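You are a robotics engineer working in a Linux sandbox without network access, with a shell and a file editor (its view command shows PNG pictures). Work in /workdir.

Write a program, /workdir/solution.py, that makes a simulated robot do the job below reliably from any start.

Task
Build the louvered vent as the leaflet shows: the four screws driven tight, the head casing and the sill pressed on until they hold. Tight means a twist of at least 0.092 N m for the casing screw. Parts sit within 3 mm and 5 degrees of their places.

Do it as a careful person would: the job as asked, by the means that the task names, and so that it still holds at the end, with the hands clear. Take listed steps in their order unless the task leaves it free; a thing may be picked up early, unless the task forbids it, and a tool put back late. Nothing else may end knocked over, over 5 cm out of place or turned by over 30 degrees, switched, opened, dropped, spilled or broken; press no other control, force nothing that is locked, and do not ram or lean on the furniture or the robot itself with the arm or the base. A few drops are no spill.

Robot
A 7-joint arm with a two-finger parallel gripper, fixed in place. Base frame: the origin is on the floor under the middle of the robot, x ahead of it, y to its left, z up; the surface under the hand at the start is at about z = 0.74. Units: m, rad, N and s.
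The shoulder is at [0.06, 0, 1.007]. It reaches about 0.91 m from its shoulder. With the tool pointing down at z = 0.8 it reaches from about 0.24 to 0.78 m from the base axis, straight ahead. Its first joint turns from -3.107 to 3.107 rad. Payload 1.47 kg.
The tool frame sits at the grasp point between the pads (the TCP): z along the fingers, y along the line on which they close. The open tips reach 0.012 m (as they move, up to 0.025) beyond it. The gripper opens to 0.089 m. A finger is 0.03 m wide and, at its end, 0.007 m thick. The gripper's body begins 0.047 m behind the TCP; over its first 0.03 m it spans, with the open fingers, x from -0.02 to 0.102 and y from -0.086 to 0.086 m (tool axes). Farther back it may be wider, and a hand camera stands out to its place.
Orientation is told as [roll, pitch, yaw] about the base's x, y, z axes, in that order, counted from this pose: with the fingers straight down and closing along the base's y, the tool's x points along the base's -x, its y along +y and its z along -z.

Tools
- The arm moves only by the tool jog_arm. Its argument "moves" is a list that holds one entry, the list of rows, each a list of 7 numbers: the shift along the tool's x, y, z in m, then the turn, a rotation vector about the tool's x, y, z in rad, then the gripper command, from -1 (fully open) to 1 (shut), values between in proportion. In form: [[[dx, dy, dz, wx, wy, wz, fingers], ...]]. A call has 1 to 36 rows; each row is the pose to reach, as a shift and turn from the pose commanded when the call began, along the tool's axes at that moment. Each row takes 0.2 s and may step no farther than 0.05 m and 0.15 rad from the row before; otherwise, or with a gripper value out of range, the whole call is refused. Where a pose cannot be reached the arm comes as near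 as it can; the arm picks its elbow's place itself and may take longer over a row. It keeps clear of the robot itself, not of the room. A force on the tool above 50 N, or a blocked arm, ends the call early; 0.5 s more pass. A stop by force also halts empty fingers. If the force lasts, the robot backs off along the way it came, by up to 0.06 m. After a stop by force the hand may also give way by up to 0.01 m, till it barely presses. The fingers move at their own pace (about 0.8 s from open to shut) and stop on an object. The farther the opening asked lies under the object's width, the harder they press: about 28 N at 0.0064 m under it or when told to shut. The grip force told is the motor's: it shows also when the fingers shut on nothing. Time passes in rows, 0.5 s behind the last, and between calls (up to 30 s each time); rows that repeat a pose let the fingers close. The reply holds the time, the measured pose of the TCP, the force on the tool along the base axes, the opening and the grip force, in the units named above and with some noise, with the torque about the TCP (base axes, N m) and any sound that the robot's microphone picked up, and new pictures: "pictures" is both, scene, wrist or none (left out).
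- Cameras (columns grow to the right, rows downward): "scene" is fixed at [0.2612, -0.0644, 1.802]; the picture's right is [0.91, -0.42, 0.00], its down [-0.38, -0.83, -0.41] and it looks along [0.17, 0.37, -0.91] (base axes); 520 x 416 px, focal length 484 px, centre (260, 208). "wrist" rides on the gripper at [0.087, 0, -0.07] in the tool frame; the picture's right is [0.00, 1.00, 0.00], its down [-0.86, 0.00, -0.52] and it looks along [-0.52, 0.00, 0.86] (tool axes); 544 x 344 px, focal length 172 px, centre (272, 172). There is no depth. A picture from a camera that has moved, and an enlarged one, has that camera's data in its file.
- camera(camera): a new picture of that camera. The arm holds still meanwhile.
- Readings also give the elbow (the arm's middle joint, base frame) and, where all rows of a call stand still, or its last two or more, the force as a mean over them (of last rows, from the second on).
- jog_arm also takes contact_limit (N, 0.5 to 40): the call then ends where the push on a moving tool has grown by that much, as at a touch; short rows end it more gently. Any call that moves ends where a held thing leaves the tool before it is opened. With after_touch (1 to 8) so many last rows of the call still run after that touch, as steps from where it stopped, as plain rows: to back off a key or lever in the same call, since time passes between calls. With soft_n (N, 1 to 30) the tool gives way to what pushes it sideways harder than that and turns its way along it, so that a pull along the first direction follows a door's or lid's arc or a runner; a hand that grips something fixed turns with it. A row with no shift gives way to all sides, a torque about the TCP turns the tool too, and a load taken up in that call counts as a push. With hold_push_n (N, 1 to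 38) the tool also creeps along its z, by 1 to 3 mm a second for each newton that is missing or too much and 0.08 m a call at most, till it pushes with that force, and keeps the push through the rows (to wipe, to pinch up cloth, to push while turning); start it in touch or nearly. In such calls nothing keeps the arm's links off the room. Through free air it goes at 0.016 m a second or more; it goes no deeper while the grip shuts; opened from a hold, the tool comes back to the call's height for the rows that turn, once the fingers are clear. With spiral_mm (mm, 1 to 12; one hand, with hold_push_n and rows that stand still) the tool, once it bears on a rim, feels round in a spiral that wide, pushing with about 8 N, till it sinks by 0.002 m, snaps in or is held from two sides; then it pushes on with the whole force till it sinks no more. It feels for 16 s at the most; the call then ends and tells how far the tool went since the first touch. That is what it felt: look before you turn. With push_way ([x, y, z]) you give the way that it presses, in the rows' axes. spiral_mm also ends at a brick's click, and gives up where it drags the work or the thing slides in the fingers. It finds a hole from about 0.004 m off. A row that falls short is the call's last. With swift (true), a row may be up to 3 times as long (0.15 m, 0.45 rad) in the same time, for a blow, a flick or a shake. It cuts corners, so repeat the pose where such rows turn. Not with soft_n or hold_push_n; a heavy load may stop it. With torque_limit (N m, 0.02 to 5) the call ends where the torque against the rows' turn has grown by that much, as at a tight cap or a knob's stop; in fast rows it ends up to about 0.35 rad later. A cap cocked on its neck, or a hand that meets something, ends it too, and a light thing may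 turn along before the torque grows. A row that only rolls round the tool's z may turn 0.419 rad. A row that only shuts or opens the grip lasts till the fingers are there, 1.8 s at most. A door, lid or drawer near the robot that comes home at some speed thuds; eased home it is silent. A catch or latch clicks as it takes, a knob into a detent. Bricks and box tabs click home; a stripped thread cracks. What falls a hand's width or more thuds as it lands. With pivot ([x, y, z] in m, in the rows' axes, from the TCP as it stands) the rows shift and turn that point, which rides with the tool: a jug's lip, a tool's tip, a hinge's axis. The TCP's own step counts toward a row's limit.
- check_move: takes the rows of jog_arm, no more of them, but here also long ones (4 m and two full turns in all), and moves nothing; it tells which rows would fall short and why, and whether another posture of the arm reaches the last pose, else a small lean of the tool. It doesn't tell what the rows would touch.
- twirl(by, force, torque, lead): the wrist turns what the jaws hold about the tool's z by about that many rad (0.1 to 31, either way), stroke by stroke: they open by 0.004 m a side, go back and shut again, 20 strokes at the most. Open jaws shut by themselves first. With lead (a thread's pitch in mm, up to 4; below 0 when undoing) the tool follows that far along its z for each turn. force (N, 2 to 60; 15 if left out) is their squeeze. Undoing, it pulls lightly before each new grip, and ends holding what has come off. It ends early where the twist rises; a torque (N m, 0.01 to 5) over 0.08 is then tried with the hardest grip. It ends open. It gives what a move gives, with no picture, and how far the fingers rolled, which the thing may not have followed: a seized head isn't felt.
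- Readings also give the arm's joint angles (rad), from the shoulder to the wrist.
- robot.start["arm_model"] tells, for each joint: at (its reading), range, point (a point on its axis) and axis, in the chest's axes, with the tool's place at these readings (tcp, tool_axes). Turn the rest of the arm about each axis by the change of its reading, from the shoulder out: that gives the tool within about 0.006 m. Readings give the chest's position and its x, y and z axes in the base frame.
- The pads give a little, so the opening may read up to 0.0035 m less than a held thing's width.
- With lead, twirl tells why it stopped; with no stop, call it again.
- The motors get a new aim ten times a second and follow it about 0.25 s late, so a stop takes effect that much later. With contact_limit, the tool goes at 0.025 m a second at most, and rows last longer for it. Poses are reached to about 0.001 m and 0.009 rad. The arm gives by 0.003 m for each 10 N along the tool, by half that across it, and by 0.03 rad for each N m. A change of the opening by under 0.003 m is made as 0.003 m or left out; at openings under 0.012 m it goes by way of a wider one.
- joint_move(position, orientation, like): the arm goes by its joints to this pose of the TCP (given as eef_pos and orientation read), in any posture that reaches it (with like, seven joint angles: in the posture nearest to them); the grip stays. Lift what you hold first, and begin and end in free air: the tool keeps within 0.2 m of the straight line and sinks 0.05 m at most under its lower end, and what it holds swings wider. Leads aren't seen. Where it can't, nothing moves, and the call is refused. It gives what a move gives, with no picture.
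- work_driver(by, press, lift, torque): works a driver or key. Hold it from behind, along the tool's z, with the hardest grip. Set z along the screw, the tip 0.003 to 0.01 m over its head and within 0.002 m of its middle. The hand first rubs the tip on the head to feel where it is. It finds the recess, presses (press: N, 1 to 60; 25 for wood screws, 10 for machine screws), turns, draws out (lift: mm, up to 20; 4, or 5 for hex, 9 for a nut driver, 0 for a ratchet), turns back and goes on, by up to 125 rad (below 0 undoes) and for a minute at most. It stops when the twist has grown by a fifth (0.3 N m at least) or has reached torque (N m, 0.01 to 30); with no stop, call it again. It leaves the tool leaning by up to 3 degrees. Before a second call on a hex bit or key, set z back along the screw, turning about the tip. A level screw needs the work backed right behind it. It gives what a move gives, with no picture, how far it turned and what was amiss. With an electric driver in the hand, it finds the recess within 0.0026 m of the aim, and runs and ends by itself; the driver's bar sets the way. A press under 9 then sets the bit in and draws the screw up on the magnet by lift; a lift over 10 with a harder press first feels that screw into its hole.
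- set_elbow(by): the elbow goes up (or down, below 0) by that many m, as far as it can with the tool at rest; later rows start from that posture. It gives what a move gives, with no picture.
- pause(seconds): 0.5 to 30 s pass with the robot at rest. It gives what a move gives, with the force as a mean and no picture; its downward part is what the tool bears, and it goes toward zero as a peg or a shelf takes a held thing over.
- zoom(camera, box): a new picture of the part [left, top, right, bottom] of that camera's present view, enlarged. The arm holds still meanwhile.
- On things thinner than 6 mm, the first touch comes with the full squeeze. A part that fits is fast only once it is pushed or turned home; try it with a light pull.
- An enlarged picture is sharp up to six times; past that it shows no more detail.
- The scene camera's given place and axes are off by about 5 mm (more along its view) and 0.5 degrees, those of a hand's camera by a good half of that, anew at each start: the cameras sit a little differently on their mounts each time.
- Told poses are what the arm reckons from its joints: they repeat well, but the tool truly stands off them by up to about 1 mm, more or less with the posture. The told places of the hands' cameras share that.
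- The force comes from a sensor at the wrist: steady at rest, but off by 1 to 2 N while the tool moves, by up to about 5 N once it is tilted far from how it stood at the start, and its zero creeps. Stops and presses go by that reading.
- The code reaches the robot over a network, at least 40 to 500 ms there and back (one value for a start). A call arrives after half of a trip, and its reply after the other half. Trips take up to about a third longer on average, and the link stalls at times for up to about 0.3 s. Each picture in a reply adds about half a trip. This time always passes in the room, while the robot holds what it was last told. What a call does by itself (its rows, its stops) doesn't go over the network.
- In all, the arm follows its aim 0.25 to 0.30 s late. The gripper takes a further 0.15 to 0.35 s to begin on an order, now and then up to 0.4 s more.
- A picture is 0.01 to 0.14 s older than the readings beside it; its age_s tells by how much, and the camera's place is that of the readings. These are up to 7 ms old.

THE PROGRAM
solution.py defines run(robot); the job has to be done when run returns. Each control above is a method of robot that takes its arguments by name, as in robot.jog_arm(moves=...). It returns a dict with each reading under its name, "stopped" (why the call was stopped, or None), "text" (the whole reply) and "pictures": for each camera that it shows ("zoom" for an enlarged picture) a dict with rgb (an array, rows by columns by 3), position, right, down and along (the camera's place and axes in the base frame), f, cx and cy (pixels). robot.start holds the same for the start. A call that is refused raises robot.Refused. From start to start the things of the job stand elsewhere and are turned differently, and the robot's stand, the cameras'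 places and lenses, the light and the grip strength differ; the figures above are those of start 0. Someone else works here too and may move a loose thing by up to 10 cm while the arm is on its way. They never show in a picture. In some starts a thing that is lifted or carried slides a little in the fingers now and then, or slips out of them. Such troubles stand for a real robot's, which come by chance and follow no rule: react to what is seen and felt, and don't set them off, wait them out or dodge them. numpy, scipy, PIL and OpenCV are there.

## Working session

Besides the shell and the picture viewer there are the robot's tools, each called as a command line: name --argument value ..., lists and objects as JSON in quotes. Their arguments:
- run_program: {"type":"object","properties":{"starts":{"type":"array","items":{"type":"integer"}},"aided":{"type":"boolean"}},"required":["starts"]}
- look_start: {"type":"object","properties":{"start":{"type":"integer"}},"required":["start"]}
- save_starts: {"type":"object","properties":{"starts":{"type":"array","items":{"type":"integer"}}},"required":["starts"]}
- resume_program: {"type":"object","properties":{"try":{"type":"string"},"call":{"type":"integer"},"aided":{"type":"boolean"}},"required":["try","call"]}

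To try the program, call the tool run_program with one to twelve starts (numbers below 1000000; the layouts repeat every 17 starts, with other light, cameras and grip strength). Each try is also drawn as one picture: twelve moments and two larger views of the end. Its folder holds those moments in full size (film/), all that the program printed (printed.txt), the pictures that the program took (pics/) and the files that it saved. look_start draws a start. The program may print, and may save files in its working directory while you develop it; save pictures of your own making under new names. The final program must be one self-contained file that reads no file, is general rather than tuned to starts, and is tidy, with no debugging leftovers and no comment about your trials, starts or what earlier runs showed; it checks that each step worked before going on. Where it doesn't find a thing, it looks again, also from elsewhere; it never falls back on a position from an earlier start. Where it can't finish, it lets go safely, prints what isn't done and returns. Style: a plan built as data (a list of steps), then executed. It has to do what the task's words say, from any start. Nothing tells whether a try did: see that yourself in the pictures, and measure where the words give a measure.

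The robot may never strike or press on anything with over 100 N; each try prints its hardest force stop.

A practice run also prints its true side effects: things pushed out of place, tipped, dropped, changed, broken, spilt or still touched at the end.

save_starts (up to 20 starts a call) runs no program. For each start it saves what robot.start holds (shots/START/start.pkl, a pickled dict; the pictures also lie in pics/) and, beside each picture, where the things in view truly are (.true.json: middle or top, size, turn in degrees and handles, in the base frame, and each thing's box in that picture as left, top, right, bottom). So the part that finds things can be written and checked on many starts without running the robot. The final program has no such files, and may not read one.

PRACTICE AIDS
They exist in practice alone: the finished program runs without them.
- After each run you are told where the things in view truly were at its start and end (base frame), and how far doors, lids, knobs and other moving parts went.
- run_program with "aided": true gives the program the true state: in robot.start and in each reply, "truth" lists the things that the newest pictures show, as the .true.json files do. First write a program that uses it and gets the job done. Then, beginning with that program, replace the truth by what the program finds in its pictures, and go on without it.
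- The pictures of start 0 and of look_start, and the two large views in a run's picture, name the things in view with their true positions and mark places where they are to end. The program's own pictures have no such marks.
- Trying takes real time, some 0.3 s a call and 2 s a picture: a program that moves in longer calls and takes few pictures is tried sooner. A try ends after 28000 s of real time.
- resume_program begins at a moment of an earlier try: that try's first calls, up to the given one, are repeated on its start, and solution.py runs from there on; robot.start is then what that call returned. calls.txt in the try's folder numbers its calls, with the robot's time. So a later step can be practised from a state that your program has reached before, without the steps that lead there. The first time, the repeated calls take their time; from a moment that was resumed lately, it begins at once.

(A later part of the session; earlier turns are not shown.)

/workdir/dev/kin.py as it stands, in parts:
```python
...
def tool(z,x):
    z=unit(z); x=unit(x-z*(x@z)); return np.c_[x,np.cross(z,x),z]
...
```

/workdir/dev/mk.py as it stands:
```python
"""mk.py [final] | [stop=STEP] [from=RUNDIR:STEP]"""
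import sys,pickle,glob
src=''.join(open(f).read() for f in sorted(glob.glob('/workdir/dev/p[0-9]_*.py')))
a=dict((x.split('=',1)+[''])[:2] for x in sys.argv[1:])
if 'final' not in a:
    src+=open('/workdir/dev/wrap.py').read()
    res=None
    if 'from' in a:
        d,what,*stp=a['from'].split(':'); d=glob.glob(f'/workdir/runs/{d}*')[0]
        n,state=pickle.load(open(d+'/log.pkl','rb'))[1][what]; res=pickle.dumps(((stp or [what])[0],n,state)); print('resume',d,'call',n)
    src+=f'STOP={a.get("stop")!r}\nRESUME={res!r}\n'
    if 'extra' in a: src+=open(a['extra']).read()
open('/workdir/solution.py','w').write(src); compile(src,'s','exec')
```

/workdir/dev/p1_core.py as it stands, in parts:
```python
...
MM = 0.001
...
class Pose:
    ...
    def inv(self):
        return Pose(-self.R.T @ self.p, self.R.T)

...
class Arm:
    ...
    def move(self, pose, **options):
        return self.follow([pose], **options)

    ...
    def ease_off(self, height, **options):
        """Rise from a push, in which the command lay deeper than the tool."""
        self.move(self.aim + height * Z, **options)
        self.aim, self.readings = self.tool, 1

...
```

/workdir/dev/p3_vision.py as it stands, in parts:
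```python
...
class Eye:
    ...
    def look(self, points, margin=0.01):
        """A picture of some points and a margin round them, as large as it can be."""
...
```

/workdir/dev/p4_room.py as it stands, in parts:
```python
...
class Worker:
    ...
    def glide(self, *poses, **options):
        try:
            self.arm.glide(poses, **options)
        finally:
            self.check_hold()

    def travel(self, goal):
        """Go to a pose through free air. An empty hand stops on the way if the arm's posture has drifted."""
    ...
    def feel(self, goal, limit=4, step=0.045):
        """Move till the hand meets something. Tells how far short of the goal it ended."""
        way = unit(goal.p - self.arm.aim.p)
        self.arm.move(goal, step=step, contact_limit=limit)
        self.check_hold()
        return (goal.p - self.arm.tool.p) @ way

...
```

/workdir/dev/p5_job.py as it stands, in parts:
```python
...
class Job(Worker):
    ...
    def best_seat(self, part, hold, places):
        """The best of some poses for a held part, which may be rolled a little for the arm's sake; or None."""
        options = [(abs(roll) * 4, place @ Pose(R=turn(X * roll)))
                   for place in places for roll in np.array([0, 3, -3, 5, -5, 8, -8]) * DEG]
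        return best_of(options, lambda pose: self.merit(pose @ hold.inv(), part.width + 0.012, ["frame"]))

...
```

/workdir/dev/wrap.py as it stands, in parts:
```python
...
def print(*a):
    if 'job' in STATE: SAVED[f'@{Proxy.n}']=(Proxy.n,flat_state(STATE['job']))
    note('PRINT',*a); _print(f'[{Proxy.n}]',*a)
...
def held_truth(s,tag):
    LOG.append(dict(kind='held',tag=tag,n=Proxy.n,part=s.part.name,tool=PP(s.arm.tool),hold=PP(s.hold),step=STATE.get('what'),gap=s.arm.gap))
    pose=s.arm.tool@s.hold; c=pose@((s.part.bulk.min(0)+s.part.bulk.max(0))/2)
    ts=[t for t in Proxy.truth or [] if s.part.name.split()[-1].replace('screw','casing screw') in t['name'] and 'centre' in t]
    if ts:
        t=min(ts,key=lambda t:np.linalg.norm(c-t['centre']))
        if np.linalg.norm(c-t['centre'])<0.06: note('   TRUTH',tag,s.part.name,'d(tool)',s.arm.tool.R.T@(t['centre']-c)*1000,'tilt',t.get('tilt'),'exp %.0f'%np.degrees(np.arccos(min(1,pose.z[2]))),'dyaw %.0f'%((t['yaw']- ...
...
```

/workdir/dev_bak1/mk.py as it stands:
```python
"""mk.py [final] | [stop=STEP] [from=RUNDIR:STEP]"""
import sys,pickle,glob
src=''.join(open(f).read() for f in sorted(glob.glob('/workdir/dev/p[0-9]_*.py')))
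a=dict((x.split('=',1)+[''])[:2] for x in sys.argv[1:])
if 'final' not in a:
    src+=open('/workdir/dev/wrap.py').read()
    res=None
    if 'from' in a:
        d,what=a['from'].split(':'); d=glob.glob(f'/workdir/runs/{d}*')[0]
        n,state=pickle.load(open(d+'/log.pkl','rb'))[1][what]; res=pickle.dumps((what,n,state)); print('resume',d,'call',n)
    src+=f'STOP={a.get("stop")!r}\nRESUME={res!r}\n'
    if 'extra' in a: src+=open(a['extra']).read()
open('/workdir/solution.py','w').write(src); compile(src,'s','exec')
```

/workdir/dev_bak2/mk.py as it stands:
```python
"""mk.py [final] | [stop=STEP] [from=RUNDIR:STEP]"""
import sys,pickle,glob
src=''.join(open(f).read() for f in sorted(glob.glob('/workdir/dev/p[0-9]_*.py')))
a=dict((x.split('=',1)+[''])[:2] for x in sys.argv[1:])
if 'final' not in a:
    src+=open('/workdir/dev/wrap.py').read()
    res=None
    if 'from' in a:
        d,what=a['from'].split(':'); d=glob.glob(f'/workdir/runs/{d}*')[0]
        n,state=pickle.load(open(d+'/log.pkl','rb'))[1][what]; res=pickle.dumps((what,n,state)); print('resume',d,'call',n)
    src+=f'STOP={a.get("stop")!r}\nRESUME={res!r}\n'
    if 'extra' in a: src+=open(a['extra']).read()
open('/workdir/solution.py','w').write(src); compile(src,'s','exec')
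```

View /workdir/pics/a.png

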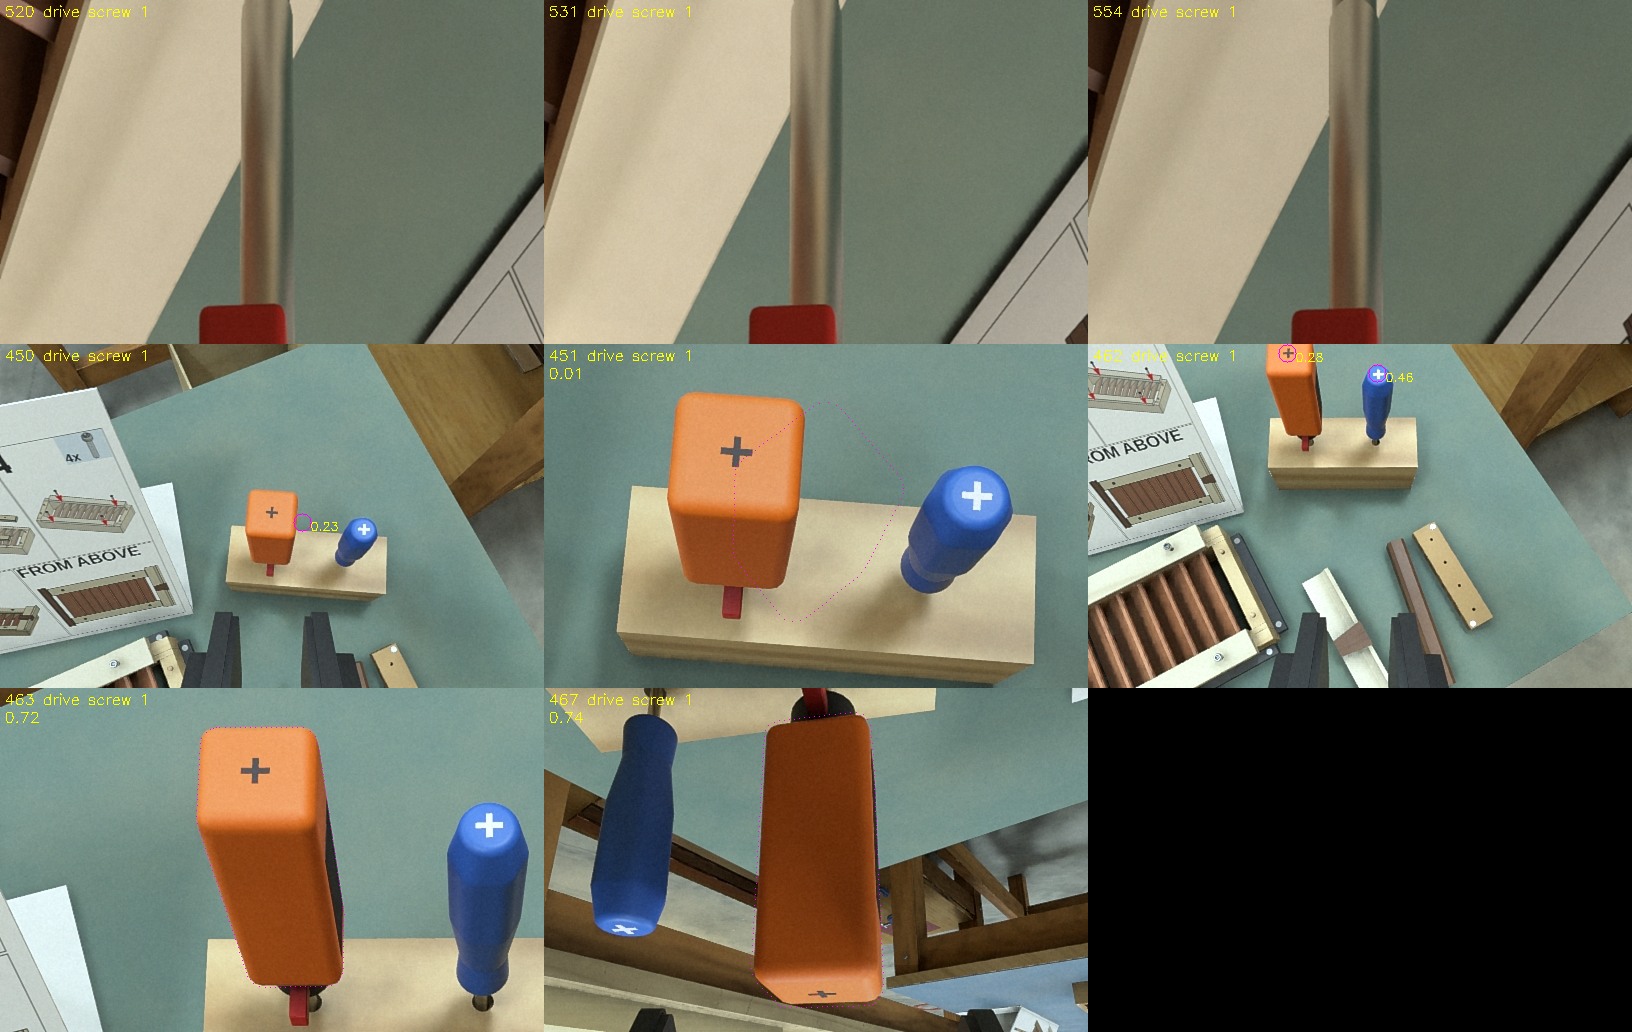

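```bash
cd /workdir/dev && grep -h "BIT" ../runs/0[3-5]*/log.txt | awk '{printf "%.2f ", $3}'; echo; cat > x_s.py <<'E'
def seat(self, places):
    part=self.part; place=self.best_seat(part,self.hold,places)
    self.travel(place @ self.hold.inv() + 0.04 * Z)
    for du,dv,push in ((0,0,8),(2,1,8),(-1.5,-2.5,10),(0,3,12)):
        goal = place @ self.hold.inv() + self.frame.R @ (du * MM, dv * MM, 0)
        self.glide(goal + 14*MM*Z)
        short = self.feel(goal - 2 * MM * Z, step=2.5 * MM) - 2 * MM
        t=self.arm.reply['t']
        self.arm.move(self.arm.aim, hold=3, hold_push_n=push, spiral_mm=4, push_way=(self.arm.aim.R.T @ -Z).tolist())
        print('short %.1f'%(short*1000),'then',self.frame.R.T@(self.arm.tool.p-(place@self.hold.inv()).p)*1000,'dt %.1f'%(self.arm.reply['t']-t),self.arm.force,[l for l in self.arm.reply['text'].split('\n') if ':' not in l[:16] or 'heard' in l or 'stop' in l or 'spiral' in l])
        self.arm.ease_off(0.016,step=0.004)
        self.eye.look(self.arm.tool@self.hold@part.corners,6*MM); held_truth(self,'refit')
    raise SystemExit
Job.seat=seat
E
python3 mk.py "from=056_start10:set the sill on" extra=x_s.py
```

```text
0.39 0.33 0.34 0.34 0.34 0.32 0.34 0.81 0.55 0.74 0.61 0.67 0.54 0.65 0.60 0.79 0.69 0.75 0.68 0.92 0.76 0.90 0.82 0.90 0.73 0.67 0.57 0.37 0.36 0.27 0.35 0.84 0.77 0.69 0.86 0.88 0.67 0.71 0.73 0.42 0.29 0.28 0.30 0.31 0.26 0.25 0.27 0.55 0.42 0.34 0.54 0.84 0.75 0.81 0.67 0.22 0.34 0.23 0.28 
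resume /workdir/runs/056_start10 call 594
```

resume_program --try "056_start10" --call 594 --aided true

```text
start 10: the program ran to its end; ended at 1185 s after 37 calls; force stops 0; side effects: vent sill is still touched; picture: runs/057_start10/film.png
truly, at the start (base frame, m): louver slat middle [0.126, 0.479, 0.774], turned 45.0 degrees; louver slat middle [0.146, 0.499, 0.774], turned 45.0 degrees; louver slat middle [0.166, 0.519, 0.774], turned 45.0 degrees; louver slat middle [0.185, 0.539, 0.774], turned 45.0 degrees; louver slat middle [0.205, 0.559, 0.774], turned 45.0 degrees; louver slat middle [0.225, 0.578, 0.774], turned 45.0 degrees; louver slat middle [0.245, 0.598, 0.774], turned 45.0 degrees; louver slat middle [0.265, 0.618, 0.774], turned 45.0 degrees; louver slat middle [0.284, 0.638, 0.774], turned 45.0 degrees; side casing middle [0.333, 0.217, 0.746], turned -48.0 degrees; side casing middle [0.36, 0.293, 0.746], turned -39.0 degrees; head casing middle [0.551, 0.13, 0.755], turned -66.0 degrees; dark sill middle [0.629, 0.05, 0.753], turned -49.0 degrees; vent frame middle [0.463, 0.392, 0.769], turned -45.0 degrees
truly, at the end (base frame, m): louver slat middle [0.384, 0.471, 0.767], turned -45.0 degrees; louver slat middle [0.543, 0.314, 0.767], turned -45.0 degrees; louver slat middle [0.523, 0.333, 0.767], turned -45.0 degrees; louver slat middle [0.504, 0.353, 0.767], turned -45.0 degrees; louver slat middle [0.484, 0.373, 0.767], turned -45.0 degrees; louver slat middle [0.464, 0.393, 0.767], turned -45.0 degrees; louver slat middle [0.444, 0.412, 0.767], turned -45.0 degrees; louver slat middle [0.425, 0.433, 0.767], turned -45.0 degrees; louver slat middle [0.404, 0.452, 0.767], turned -45.0 degrees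; side casing middle [0.412, 0.34, 0.796], turned -45.0 degrees; side casing middle [0.516, 0.445, 0.796], turned 135.0 degrees; head casing middle [0.551, 0.13, 0.755], turned -66.0 degrees; dark sill middle [0.354, 0.504, 0.822], turned 135.0 degrees; casing screw middle [0.442, 0.519, 0.793], turned 67.0 degrees; casing screw middle [0.486, 0.266, 0.793], turned 14.0 degrees; vent frame middle [0.464, 0.393, 0.769], turned -45.0 degrees
[614] short 8.2 then [-0.5  0.7  3.5] dt 17.5 [-3.4 -1.1  8.5] ["joints allow a turn about the tool's z of: [3.316, -3.665]", 'the tool went since the first touch: [0.0, 0.0008, -0.0047]']
[619] short 15.0 then [1.4 3.1 4.7] dt 5.5 [-0.2 -0.1  0.5] ["joints allow a turn about the tool's z of: [2.967, -3.665]", 'the tool went since the first touch: [-0.0005, 0.0002, -0.0091]', 'stopped in row 4: it sank and bears again, or is held from two sides; the commanded pose is now the measured one']
[624] short 9.1 then [1.3 0.3 3.7] dt 8.4 [0.6 0.4 2. ] ["joints allow a turn about the tool's z of: [3.142, -3.84]", 'the tool went since the first touch: [0.0045, -0.0003, -0.0054]', 'stopped in row 4: it sank and bears again, or is held from two sides; the commanded pose is now the measured one']
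[629] short 8.4 then [-0.1  1.9  3.3] dt 11.9 [-0.3 -0.5  1.3] ["joints allow a turn about the tool's z of: [3.142, -3.84]", 'the tool went since the first touch: [-0.001, -0.001, -0.0052]', 'stopped in row 4: it sank and bears again, or is held from two sides; the commanded pose is now the measured one']
[631] exit
```

```bash
cd /workdir/dev && wc -l p*.py && cat p1_core.py
```

```text
   336 p1_core.py
   134 p2_parts.py
   402 p3_vision.py
   410 p4_room.py
   836 p5_job.py
  2118 total
from collections import defaultdict, namedtuple
from contextlib import contextmanager, suppress
from itertools import product

import cv2
import numpy as np
from scipy import ndimage
from scipy.optimize import least_squares
from scipy.spatial.transform import Rotation

X, Y, Z = np.eye(3)
MM = 0.001
DEG = np.pi / 180
TOOL_DOWN = np.diag([-1.0, 1.0, -1.0])


class Trouble(Exception):
    """A step could not be done."""


# ---------------------------------------------------------------- geometry

def unit(v):
    v = np.asarray(v, float)
    return v / np.linalg.norm(v)


def turn(vector):
    return cv2.Rodrigues(np.asarray(vector, float))[0]


def turn_of(R):
    return Rotation.from_matrix(R).as_rotvec()


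def turn_between(a, b):
    """The rotation vector of the least turn that takes one unit vector to another."""
    axis = np.cross(a, b)
    sine = np.linalg.norm(axis)
    return axis * np.arctan2(sine, a @ b) / max(sine, 1e-12)


def heading(yaw):
    return np.array([np.cos(yaw), np.sin(yaw), 0.0])


def axes_from(z, x):
    """Axes whose z is given and whose x lies as near to x as it can."""
    z = unit(z)
    x = unit(x - z * (x @ z))
    return np.column_stack([x, np.cross(z, x), z])


class Pose:
    """A place and three axes (the columns of R)."""

    def __init__(self, p=(0, 0, 0), R=np.eye(3)):
        self.p, self.R = np.array(p, float), np.array(R, float)

    @staticmethod
    def flat(x, y, z, yaw):
        return Pose((x, y, z), turn(Z * yaw))

    def __matmul__(self, other):
        if isinstance(other, Pose):
            return Pose(self.p + self.R @ other.p, self.R @ other.R)
        return self.p + np.asarray(other, float) @ self.R.T

    def __add__(self, shift):
        return Pose(self.p + shift, self.R)

    def __sub__(self, shift):
        return Pose(self.p - shift, self.R)

    def inv(self):
        return Pose(-self.R.T @ self.p, self.R.T)

    def local(self, points):
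        return (np.asarray(points, float) - self.p) @ self.R

    def toward(self, other, share):
        spin = turn_of(self.R.T @ other.R)
        return Pose(self.p + share * (other.p - self.p), self.R @ turn(share * spin))

    def gap_to(self, other):
        """The distance and the angle between two poses."""
        return np.linalg.norm(other.p - self.p), np.linalg.norm(turn_of(self.R.T @ other.R))

    x = property(lambda self: self.R[:, 0])
    y = property(lambda self: self.R[:, 1])
    z = property(lambda self: self.R[:, 2])
    yaw = property(lambda self: np.arctan2(self.R[1, 0], self.R[0, 0]))


# ---------------------------------------------------------------- the arm

class Kinematics:
    """The arm's joints, as robot.start tells them."""

    def __init__(self, start):
        model = start["arm_model"]
        chest = Pose(start["chest position"], np.array(start["chest axes"]).T)
        self.at = np.array(model["at"])
        self.low, self.high = np.array(model["range"]).T
        self.points = chest @ np.array(model["point"])
        self.axes = np.array([chest.R @ unit(a) for a in model["axis"]])
        tool_axes = Rotation.from_matrix(np.array(model["tool_axes"]).T).as_matrix()
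        self.tool = chest @ Pose(model["tcp"], tool_axes)
        self.shoulder = self.points[1]

    def outward(self, point):
        """The yaw of the way from the shoulder to a point."""
        return np.arctan2(point[1] - self.shoulder[1], point[0] - self.shoulder[0])

    def forward(self, q):
        """The tool's pose, and a point and the axis of each joint."""
        R, t = np.eye(3), np.zeros(3)
        points, axes = np.empty((7, 3)), np.empty((7, 3))
        for i in range(7):
            points[i], axes[i] = R @ self.points[i] + t, R @ self.axes[i]
            step = turn(self.axes[i] * (q[i] - self.at[i]))
            t = t + R @ (self.points[i] - step @ self.points[i])
            R = R @ step
        return Pose(t, R) @ self.tool, points, axes

    def solve(self, pose, q, rounds=40):
        """Joint angles near q for a pose, the elbow up; None if there are none."""
        q = np.array(q, float)
        free = [0, 1, 3, 4, 5, 6]
        q[2] = 0.0
        for _ in range(rounds):
            tool, points, axes = self.forward(q)
            miss = np.r_[pose.p - tool.p, 0.3 * cv2.Rodrigues(pose.R @ tool.R.T)[0].ravel()]
            if np.linalg.norm(miss) < 1e-4:
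                q[6] = (q[6] + np.pi) % (2 * np.pi) - np.pi
                return q
            J = np.r_[np.cross(axes, tool.p - points).T, 0.3 * axes.T][:, free]
            step = np.linalg.solve(J.T @ J + 2e-5 * np.eye(6), J.T @ miss)
            q[free] += step * min(1.0, 0.5 / np.abs(step).max())
            q[3] = max(q[3], 0.42)
        return None

    def posture(self, pose):
        """The joint angles of the arm's usual posture at a pose, or None."""
        wrist = pose.p - 0.25 * pose.z
        if np.linalg.norm(wrist - self.shoulder) > 0.73:
            return None
        q = np.array([self.outward(wrist), 0.5, 0.0, 1.5, 0.0, 1.1, 0.0])
        tool = self.forward(q)[0]
        q[6] = np.arctan2(pose.x @ tool.y, pose.x @ tool.x)
        return self.solve(pose, q)

    def ease(self, q):
        """How far a posture is from the arm's limits, in rad; below 0 it is out of reach."""
        if q is None:
            return -1.0
        return min((q - self.low).min(), (self.high - q).min(), q[3] - 0.55, (self.high[3] - q[3]) / 2,
                   q[5] - 0.15, 1.9 - abs(q[4]))


class Arm:
    """Moves the tool by poses in the base frame."""

    OPEN = 0.089

    def __init__(self, robot):
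        self.robot = robot
        self.model = Kinematics(robot.start)
        self.fingers, self.sounds = -1.0, []
        self._read(robot.start)
        self.aim, self.readings = self.tool, 1

    def _read(self, reply):
        self.reply = reply
        R = Rotation.from_euler("xyz", reply["orientation"]).as_matrix() @ TOOL_DOWN
        self.tool = Pose(reply["eef_pos"], R)
        self.q = np.array(reply["joint angles"])
        self.force = np.array(reply["force"])
        self.moment = np.array(reply["moment"])
        self.gap = reply["finger_gap"]
        self.sounds += [line for line in reply.get("text", "").splitlines() if line.startswith("heard")]

    def _jog(self, poses, **options):
        """One call. Rows count from the commanded pose, which is tracked in self.aim."""
        rows = []
        for pose in poses:
            step = self.aim.inv() @ pose
            rows.append([*map(float, step.p), *map(float, turn_of(step.R)), self.fingers])
        before = self.aim
        self._read(self.robot.jog_arm(moves=[rows], **options))
        distance, angle = self.tool.gap_to(poses[-1])
        yielding = "hold_push_n" in options or "soft_n" in options
        if self.reply["stopped"] and not yielding and "contact_limit" in options:
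            way = poses[-1].p - before.p
            share = (self.tool.p - before.p) @ way / max(way @ way, 1e-12)
            self.aim = before.toward(poses[-1], np.clip(share, 0, 1))
            self.readings = min(self.readings, 4)
        elif self.reply["stopped"] or yielding or distance > 0.008 or angle > 0.06:
            self.aim, self.readings = self.tool, 1
        else:
            self.aim = poses[-1]
        return self.reply["stopped"]

    def follow(self, poses, step=0.045, spin=0.14, hold=0, **options):
        """Go through the poses on straight lines. Tells why the arm was stopped, or None."""
        rows, last = [], self.aim
        for pose in poses:
            distance, angle = last.gap_to(pose)
            count = max(1, int(np.ceil(max(distance / step, angle / spin) - 1e-6)))
            rows += [last.toward(pose, (k + 1) / count) for k in range(count)]
            last = pose
        rows += [last] * hold
        while rows:
            count, spun = 1, 0.0
            while count < min(36, len(rows)) and spun < 2.5:
                spun += rows[count - 1].gap_to(rows[count])[1]
                count += 1
            stopped = self._jog(rows[:count], **options)
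            if stopped or self.aim.gap_to(rows[count - 1])[0] > 1e-4:
                return stopped or "fell short"
            rows = rows[count:]
        return None

    def move(self, pose, **options):
        return self.follow([pose], **options)

    def glide(self, poses, **options):
        """A move through free air, whose end also refines the tracked command."""
        stopped = self.follow(poses, **options)
        if stopped:
            raise Trouble(f"the arm was stopped on its way: {stopped}")
        self.readings = min(self.readings + 1, 8)
        self.aim = self.aim.toward(self.tool, 1 / self.readings)

    def unwinding(self):
        """The postures by which the arm regains its usual one; none if it has not drifted from it."""
        usual = self.model.posture(self.aim)
        if usual is None or np.abs(self.q - usual).max() < 0.6:
            return []
        return np.linspace(self.q, usual, 12)

    def unwind(self):
        orientation = Rotation.from_matrix(self.aim.R @ TOOL_DOWN).as_euler("xyz")
        with suppress(self.robot.Refused):
            self._read(self.robot.joint_move(position=self.aim.p.tolist(), orientation=orientation.tolist(),
                                             like=self.model.posture(self.aim).tolist()))
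            self.aim, self.readings = self.tool, 1

    def set_gap(self, gap):
        self.fingers = float(np.clip(1 - 2 * gap / self.OPEN, -1, 1))
        self._jog([self.aim])
        return self.gap

    def rest(self, seconds=0.5):
        self._read(self.robot.pause(seconds=seconds))
        return self.force

    def heard(self, sound):
        """Whether a sound was heard since self.sounds was last cleared."""
        return any(sound in line for line in self.sounds)

    def bear_down(self, force, rows):
        self.move(self.aim, hold=rows, hold_push_n=force, push_way=(self.aim.R.T @ -Z).tolist())

    def ease_off(self, height, **options):
        """Rise from a push, in which the command lay deeper than the tool."""
        self.move(self.aim + height * Z, **options)
        self.aim, self.readings = self.tool, 1

    def raised(self, pose, height):
        """A pose lifted to a height, and drawn in toward the shoulder as far as the reach demands."""
        inward = unit((self.model.shoulder - pose.p) * (1, 1, 0))
        for draw in np.arange(0, 0.2, 0.02):
            raised = pose + max(0, height - pose.p[2]) * Z + draw * inward
            if raised.gap_to(pose)[0] < 1e-6 or self.model.ease(self.model.posture(raised)) > 0.05:
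                return raised
        return pose + max(0, height - pose.p[2]) * Z

    def routes(self, start, goal, height, level):
        """The ways from above one pose to above another: by the joints, or straight with the load kept level."""
        first, last = self.raised(start, height), self.raised(goal, height)
        q0, q1 = self.model.posture(first), self.model.posture(last)
        if q0 is None or q1 is None:
            return
        if start is self.aim:
            q0[6] += 2 * np.pi * np.round((self.q[6] - q0[6]) / (2 * np.pi))
        distance = first.gap_to(last)[0]
        if not level:
            count = max(1, int(np.abs(q1 - q0).max() / 0.1), int(distance / 0.04))
            yield [first, *(self.model.forward(q0 + (q1 - q0) * k / count)[0] for k in range(1, count)), last]
            return
        change = last.R @ first.R.T
        tilt = turn_between(change[2], Z)
        nearest = Pose(R=change @ turn(-tilt)).yaw
        for twist in (nearest, nearest - np.copysign(2 * np.pi, nearest)):
            count = max(1, int(np.hypot(twist, np.linalg.norm(tilt)) / 0.11), int(distance / 0.025))
            way = [Pose(first.p + share * (last.p - first.p), turn(share * twist * Z) @ turn(share * tilt) @ first.R)
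                   for share in np.linspace(0, 1, count + 1)]
            postures = [q0] + [self.model.posture(pose) for pose in way[1:]]
            if all(self.model.ease(q) > 0 for q in postures[1:-1]) and np.abs(np.diff(postures, axis=0)).max() < 0.5:
                yield way


def finger_reach(gap):
    """How far the fingertips reach beyond the TCP."""
    return (25 - 13 * (gap / Arm.OPEN) ** 2.5) * MM


def hand_blocks(gap):
    """The corners of the two fingers and of the palm, in the tool's axes."""
    finger = np.array([(x * MM, gap / 2 + y * MM, finger_reach(gap) - back * MM)
                       for x in (-16, 16) for y, back in ((0, 0), (8, 0), (0, 60), (22, 60))])
    palm = np.array([(x, y, z) for x in (-28, 30) for y in (-75, 75) for z in (-45, -90)]) * MM
    return finger, finger * (1, -1, 1), palm


def hand_spheres(gap):
    """The hand as spheres in the tool's axes: rows of x, y, z and radius."""
    inner, tip, knuckle = gap / MM / 2, finger_reach(gap) / MM, 48 + 26 * gap / Arm.OPEN
    half = [(x, inner + 3.5, tip - back, 3.5) for x in (-12.5, -6, 0, 6, 12.5) for back in (3.5, 12, 22)]
    half += [(x, inner + 9, tip - back, 4) for x in (-4, 4) for back in (10, 17, 25, 34)]
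    half += [(x, y, z, radius) for x in (-7, 7) for y, z, radius in (
        (inner + 8, tip - 48, 9), ((inner + 8 + knuckle) / 2, -36, 11), (knuckle, -45, 12), (knuckle, -62, 12))]
    half += [(x, y, z, 14) for x in (-14, 16) for y in (12, 38) for z in (-59, -80)]
    half += [(-42, 8, -94, 14), (-42, 8, -121, 14), (0, 13, -110, 40), (0, 13, -145, 40), (0, 0, -190, 50),
             (0, 0, -247, 65), (55, 0, -100, 18), (91, 0, -84, 23), (91, 0, -102, 23)]
    return np.r_[half, np.array(half) * (1, -1, 1, 1)] * MM


def grasp(point, yaw, lean, width, edge=0.0, roll=0.0):
    """The tool's pose that has the fingertips at a point: their middle, or a place along their edge.

    The camera points toward the yaw; a lean above 0 raises it, about the line on which the jaws close.
    """
    R = turn(heading(yaw) * roll) @ axes_from(-Z, heading(yaw)) @ turn(Y * lean)
    return Pose(np.asarray(point) + 3 * MM * Z - R @ (edge, 0, finger_reach(width) - 3 * MM), R)
```

```bash
cd /workdir/dev && cat p2_parts.py
```

```text
# ---------------------------------------------------------------- the parts

# Each material's tone as it differs from the table's: log(red / green), log(blue / green) and
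# log(green); then how far the hue and the brightness may stray.
MATERIALS = {
    "table": ((0.0, 0.0, -0.2), 0.055, 1.0),
    "pine": ((0.24, -0.13, 0.45), 0.07, 0.35),
    "cream": ((0.17, -0.02, 0.45), 0.06, 0.4),
    "dark": ((0.39, -0.13, -0.55), 0.11, 0.9),
    "slat": ((0.52, -0.2, -0.1), 0.11, 0.7),
    "steel": ((0.14, 0.1, -0.2), 0.07, 2.0),
    "orange": ((0.85, -0.55, -0.2), 0.33, 1.0),
    "blue": ((-0.35, 0.65, -0.5), 0.3, 1.0),
}


def rectangle(x0, x1, y0, y1):
    return np.array([(x0, y0), (x1, y0), (x1, y1), (x0, y1)]) * MM


def circle(radius, x=0, y=0):
    angles = np.linspace(0, 2 * np.pi, 16, endpoint=False)
    return (np.c_[np.cos(angles), np.sin(angles)] * radius + (x, y)) * MM


def upright(outline, *heights):
    """The corners of an outline in x and y, set at some heights (mm)."""
    return np.array([(x, y, z * MM) for x, y in outline for z in heights])


def lengthwise(section, *places):
    """The corners of a section in y and z, set at some places along x (mm)."""
    return np.array([(x * MM, y, z) for y, z in section for x in places])


def rounded_box(half, radius, bottom, top):
    """The corners of a square bar with rounded edges (mm)."""
    angles = np.linspace(0, np.pi / 2, 4)
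    rings = []
    for angle in angles:
        quarter = (np.c_[np.cos(angles), np.sin(angles)] * np.cos(angle) * radius + half - radius) * MM
        inset = radius * (1 - np.sin(angle))
        rings += [upright(quarter * signs, bottom + inset, top - inset)
                  for signs in ((1, 1), (-1, 1), (-1, -1), (1, -1))]
    return np.vstack(rings)


class Part:
    """A part in its own axes: x along it, z up, the origin under its middle.

    pieces: (material, corners) of convex pieces, whose outlines are fitted to pictures.
    holes: (material, rim) of holes in it.
    faces: (material, height, outlines, margin) of top faces, by which it is searched for.
    """

    def __init__(self, name, size, pieces, faces=(), holes=()):
        self.name, self.pieces, self.faces, self.holes = name, pieces, faces, holes
        self.length, self.width, self.height = np.array(size) * MM
        self.corners = np.vstack([corners for _, corners in pieces])
        low, high = self.corners.min(0), self.corners.max(0)
        low[2] = min(low[2], 0)
        self.end_for_end = Pose.flat(low[0] + high[0], 0, 0, np.pi)
        self.middle, self.half = (low + high) / 2, (high - low) / 2
        self.box = np.c_[low, high].ravel() / MM
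        self.bulk = self.grid(0.025)

    def grid(self, spacing):
        """Points that fill the part's box."""
        ticks = [np.linspace(-half, half, 2 + int(2 * half / spacing)) for half in self.half]
        return self.middle + np.stack(np.meshgrid(*ticks), -1).reshape(-1, 3)


FRAME_HEIGHT = 50 * MM
SCREW_HOLES = np.array([(u, v, 50) for v in (74, -74) for u in (-105, 105)]) * MM
HOLE_SHADE = 0.7 * MM
PEGS = [(u, side * v) for u, v in ((-156, 30), (-50, 74), (50, 74), (156, 45)) for side in (1, -1)]
FRAME_BOXES = [*((u - 3, u + 3, v - 3, v + 3, 50, 58) for u, v in PEGS),
               *((-165, 165, v - 9, v + 9, 0, 50) for v in (-73, 73)),
               *((u - 9, u + 9, -82, 82, 0, 50) for u in (-156, 156)),
               *((-160, 160, v - 9, v + 9, 0, 12) for v in (-90, 90)),
               *((u - 9, u + 9, -78, 78, 0, 12) for u in (-173, 173))]
GROOVE_MOUTHS = (23.65 + 28 * (np.arange(9) - 4)) * MM
GROOVE_LENGTH = 62.8 * MM
RACK_SLOTS = 28 * (np.arange(9) - 4) * MM
RACK_BOXES = [(-80, 80, -135, 135, 0, 4), (-80, -67.5, -135, 135, 0, 25), (67.5, 80, -135, 135, 0, 25),
              *((-80, 80, max(y - 10, -135), min(y + 10, 135), 0, 25) for y in range(-126, 127, 28))]
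RACK_HEIGHT = 25 * MM
SLAT_FOOT = 5 * MM
PEG_HEIGHT = 8 * MM
KEYSTONE = np.array([(-11, -20.5), (11, -20.5), (16.5, 20.5), (-16.5, 20.5)]) * MM
SCREW_HEAD = Pose((0, 0, 4.5 * MM), turn(Y * 5.5 * DEG))
SCREW_TIP = SCREW_HEAD @ Pose((26.2 * MM, 0, 0))
SCREW_STANDS = 15 * MM
DRIVER_FOOT = 7 * MM
STAND_HEIGHT = 70 * MM
CROSS = [rectangle(-6, 6, -1.2, 1.2), rectangle(-1.2, 1.2, -6, 6)]
HAND_DRIVER_FACES = [("not blue", 197, CROSS, 4)]
BIT_SIDE = np.array([(0, 0.5), (3.8, 3.1), (9, 3.2)]) * MM
DRIVER_GRIP = 195 * MM

FRAME = Part("frame", (330, 164, 50), [("pine", upright(rectangle(-165, 165, -82, 82), 50))], [
    ("pine", 50, [rectangle(-165, 165, -82, -64), rectangle(-165, 165, 64, 82),
                  rectangle(-165, -147, -82, 82), rectangle(147, 165, -82, 82)], 14)])
SLAT = Part("slat", (131, 7, 58), [
    ("slat", np.r_[lengthwise(rectangle(-3.5, 3.5, 7, 51), -65.5, 65.5),
                   lengthwise(rectangle(-3.5, 3.5, 3, 55), -63.5, 63.5),
                   lengthwise(rectangle(-1.2, 1.2, 0, 58), -62.2, 62.2)])])
SLOTTED = np.r_[SLAT.corners[SLAT.corners[:, 2] > 0.02] + SLAT_FOOT * Z, upright(rectangle(-65.5, 65.5, -3.5, 3.5), 25)]
RACK = Part("rack", (131, 231, 63), [("slat", SLOTTED + y * Y) for y in RACK_SLOTS],
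            [("slat", 45, [rectangle(-68, 68, y - 6, y + 6) for y in RACK_SLOTS / MM], 16)])
CASING = Part("side casing", (287, 32, 13),
              [("cream", upright(rectangle(-143.5, 143.5, -16, 16), 0, 13))],
              [("cream", 11, [rectangle(-143.5, 143.5, -16, 16)], 8)],
              [("cream", upright(circle(2.7, x), 13)) for x in (-105, 105)])
SILL = Part("sill", (196, 23, 27),
            [("dark", np.r_[upright(rectangle(-98, 98, -11.5, 11.5), 0, 22.5),
                            upright(rectangle(-98, 98, -7, 7), 27)])],
            [("dark", 18, [rectangle(-98, 98, -12, 12)], 12)])
HEAD = Part("head casing", (196, 41, 30),
            [("cream", np.r_[upright(rectangle(-98, 98, -19.75, 19.75), 0, 16),
                             upright(rectangle(-98, 98, 14.75, 19.75), 26)]),
             ("dark", upright(KEYSTONE, 16, 30))],
            [("cream", 16, [rectangle(-98, -17, -20, 20), rectangle(17, 98, -20, 20)], 8),
             ("dark", 27, [KEYSTONE], 6)])
SCREW = Part("screw", (28.5, 9, 9),
             [("not table", SCREW_HEAD @ np.r_[lengthwise(circle(2.5), -2.9), lengthwise(circle(3.8), -1.3, 2.3)]),
              ("not table", SCREW_HEAD @ np.r_[lengthwise(circle(1.8), 2, 24.5), lengthwise(circle(1), 26.2)])],
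             [(material, 3.5, [rectangle(-2.3, 2.3, -4.2, 4.2), rectangle(0, 26, -2, 2)], 4)
              for material in ("thin steel", "not table")])
STANDING_HEAD = Part("screw head", (9, 9, 15), [("not cream", upright(circle(4.4), 10.5, 13.5))])
DRIVER = Part("driver", (42, 42, 220), [("orange", rounded_box(21, 6.5, 112.7, 220))],
              [("not orange", 227, CROSS, 6)])
```

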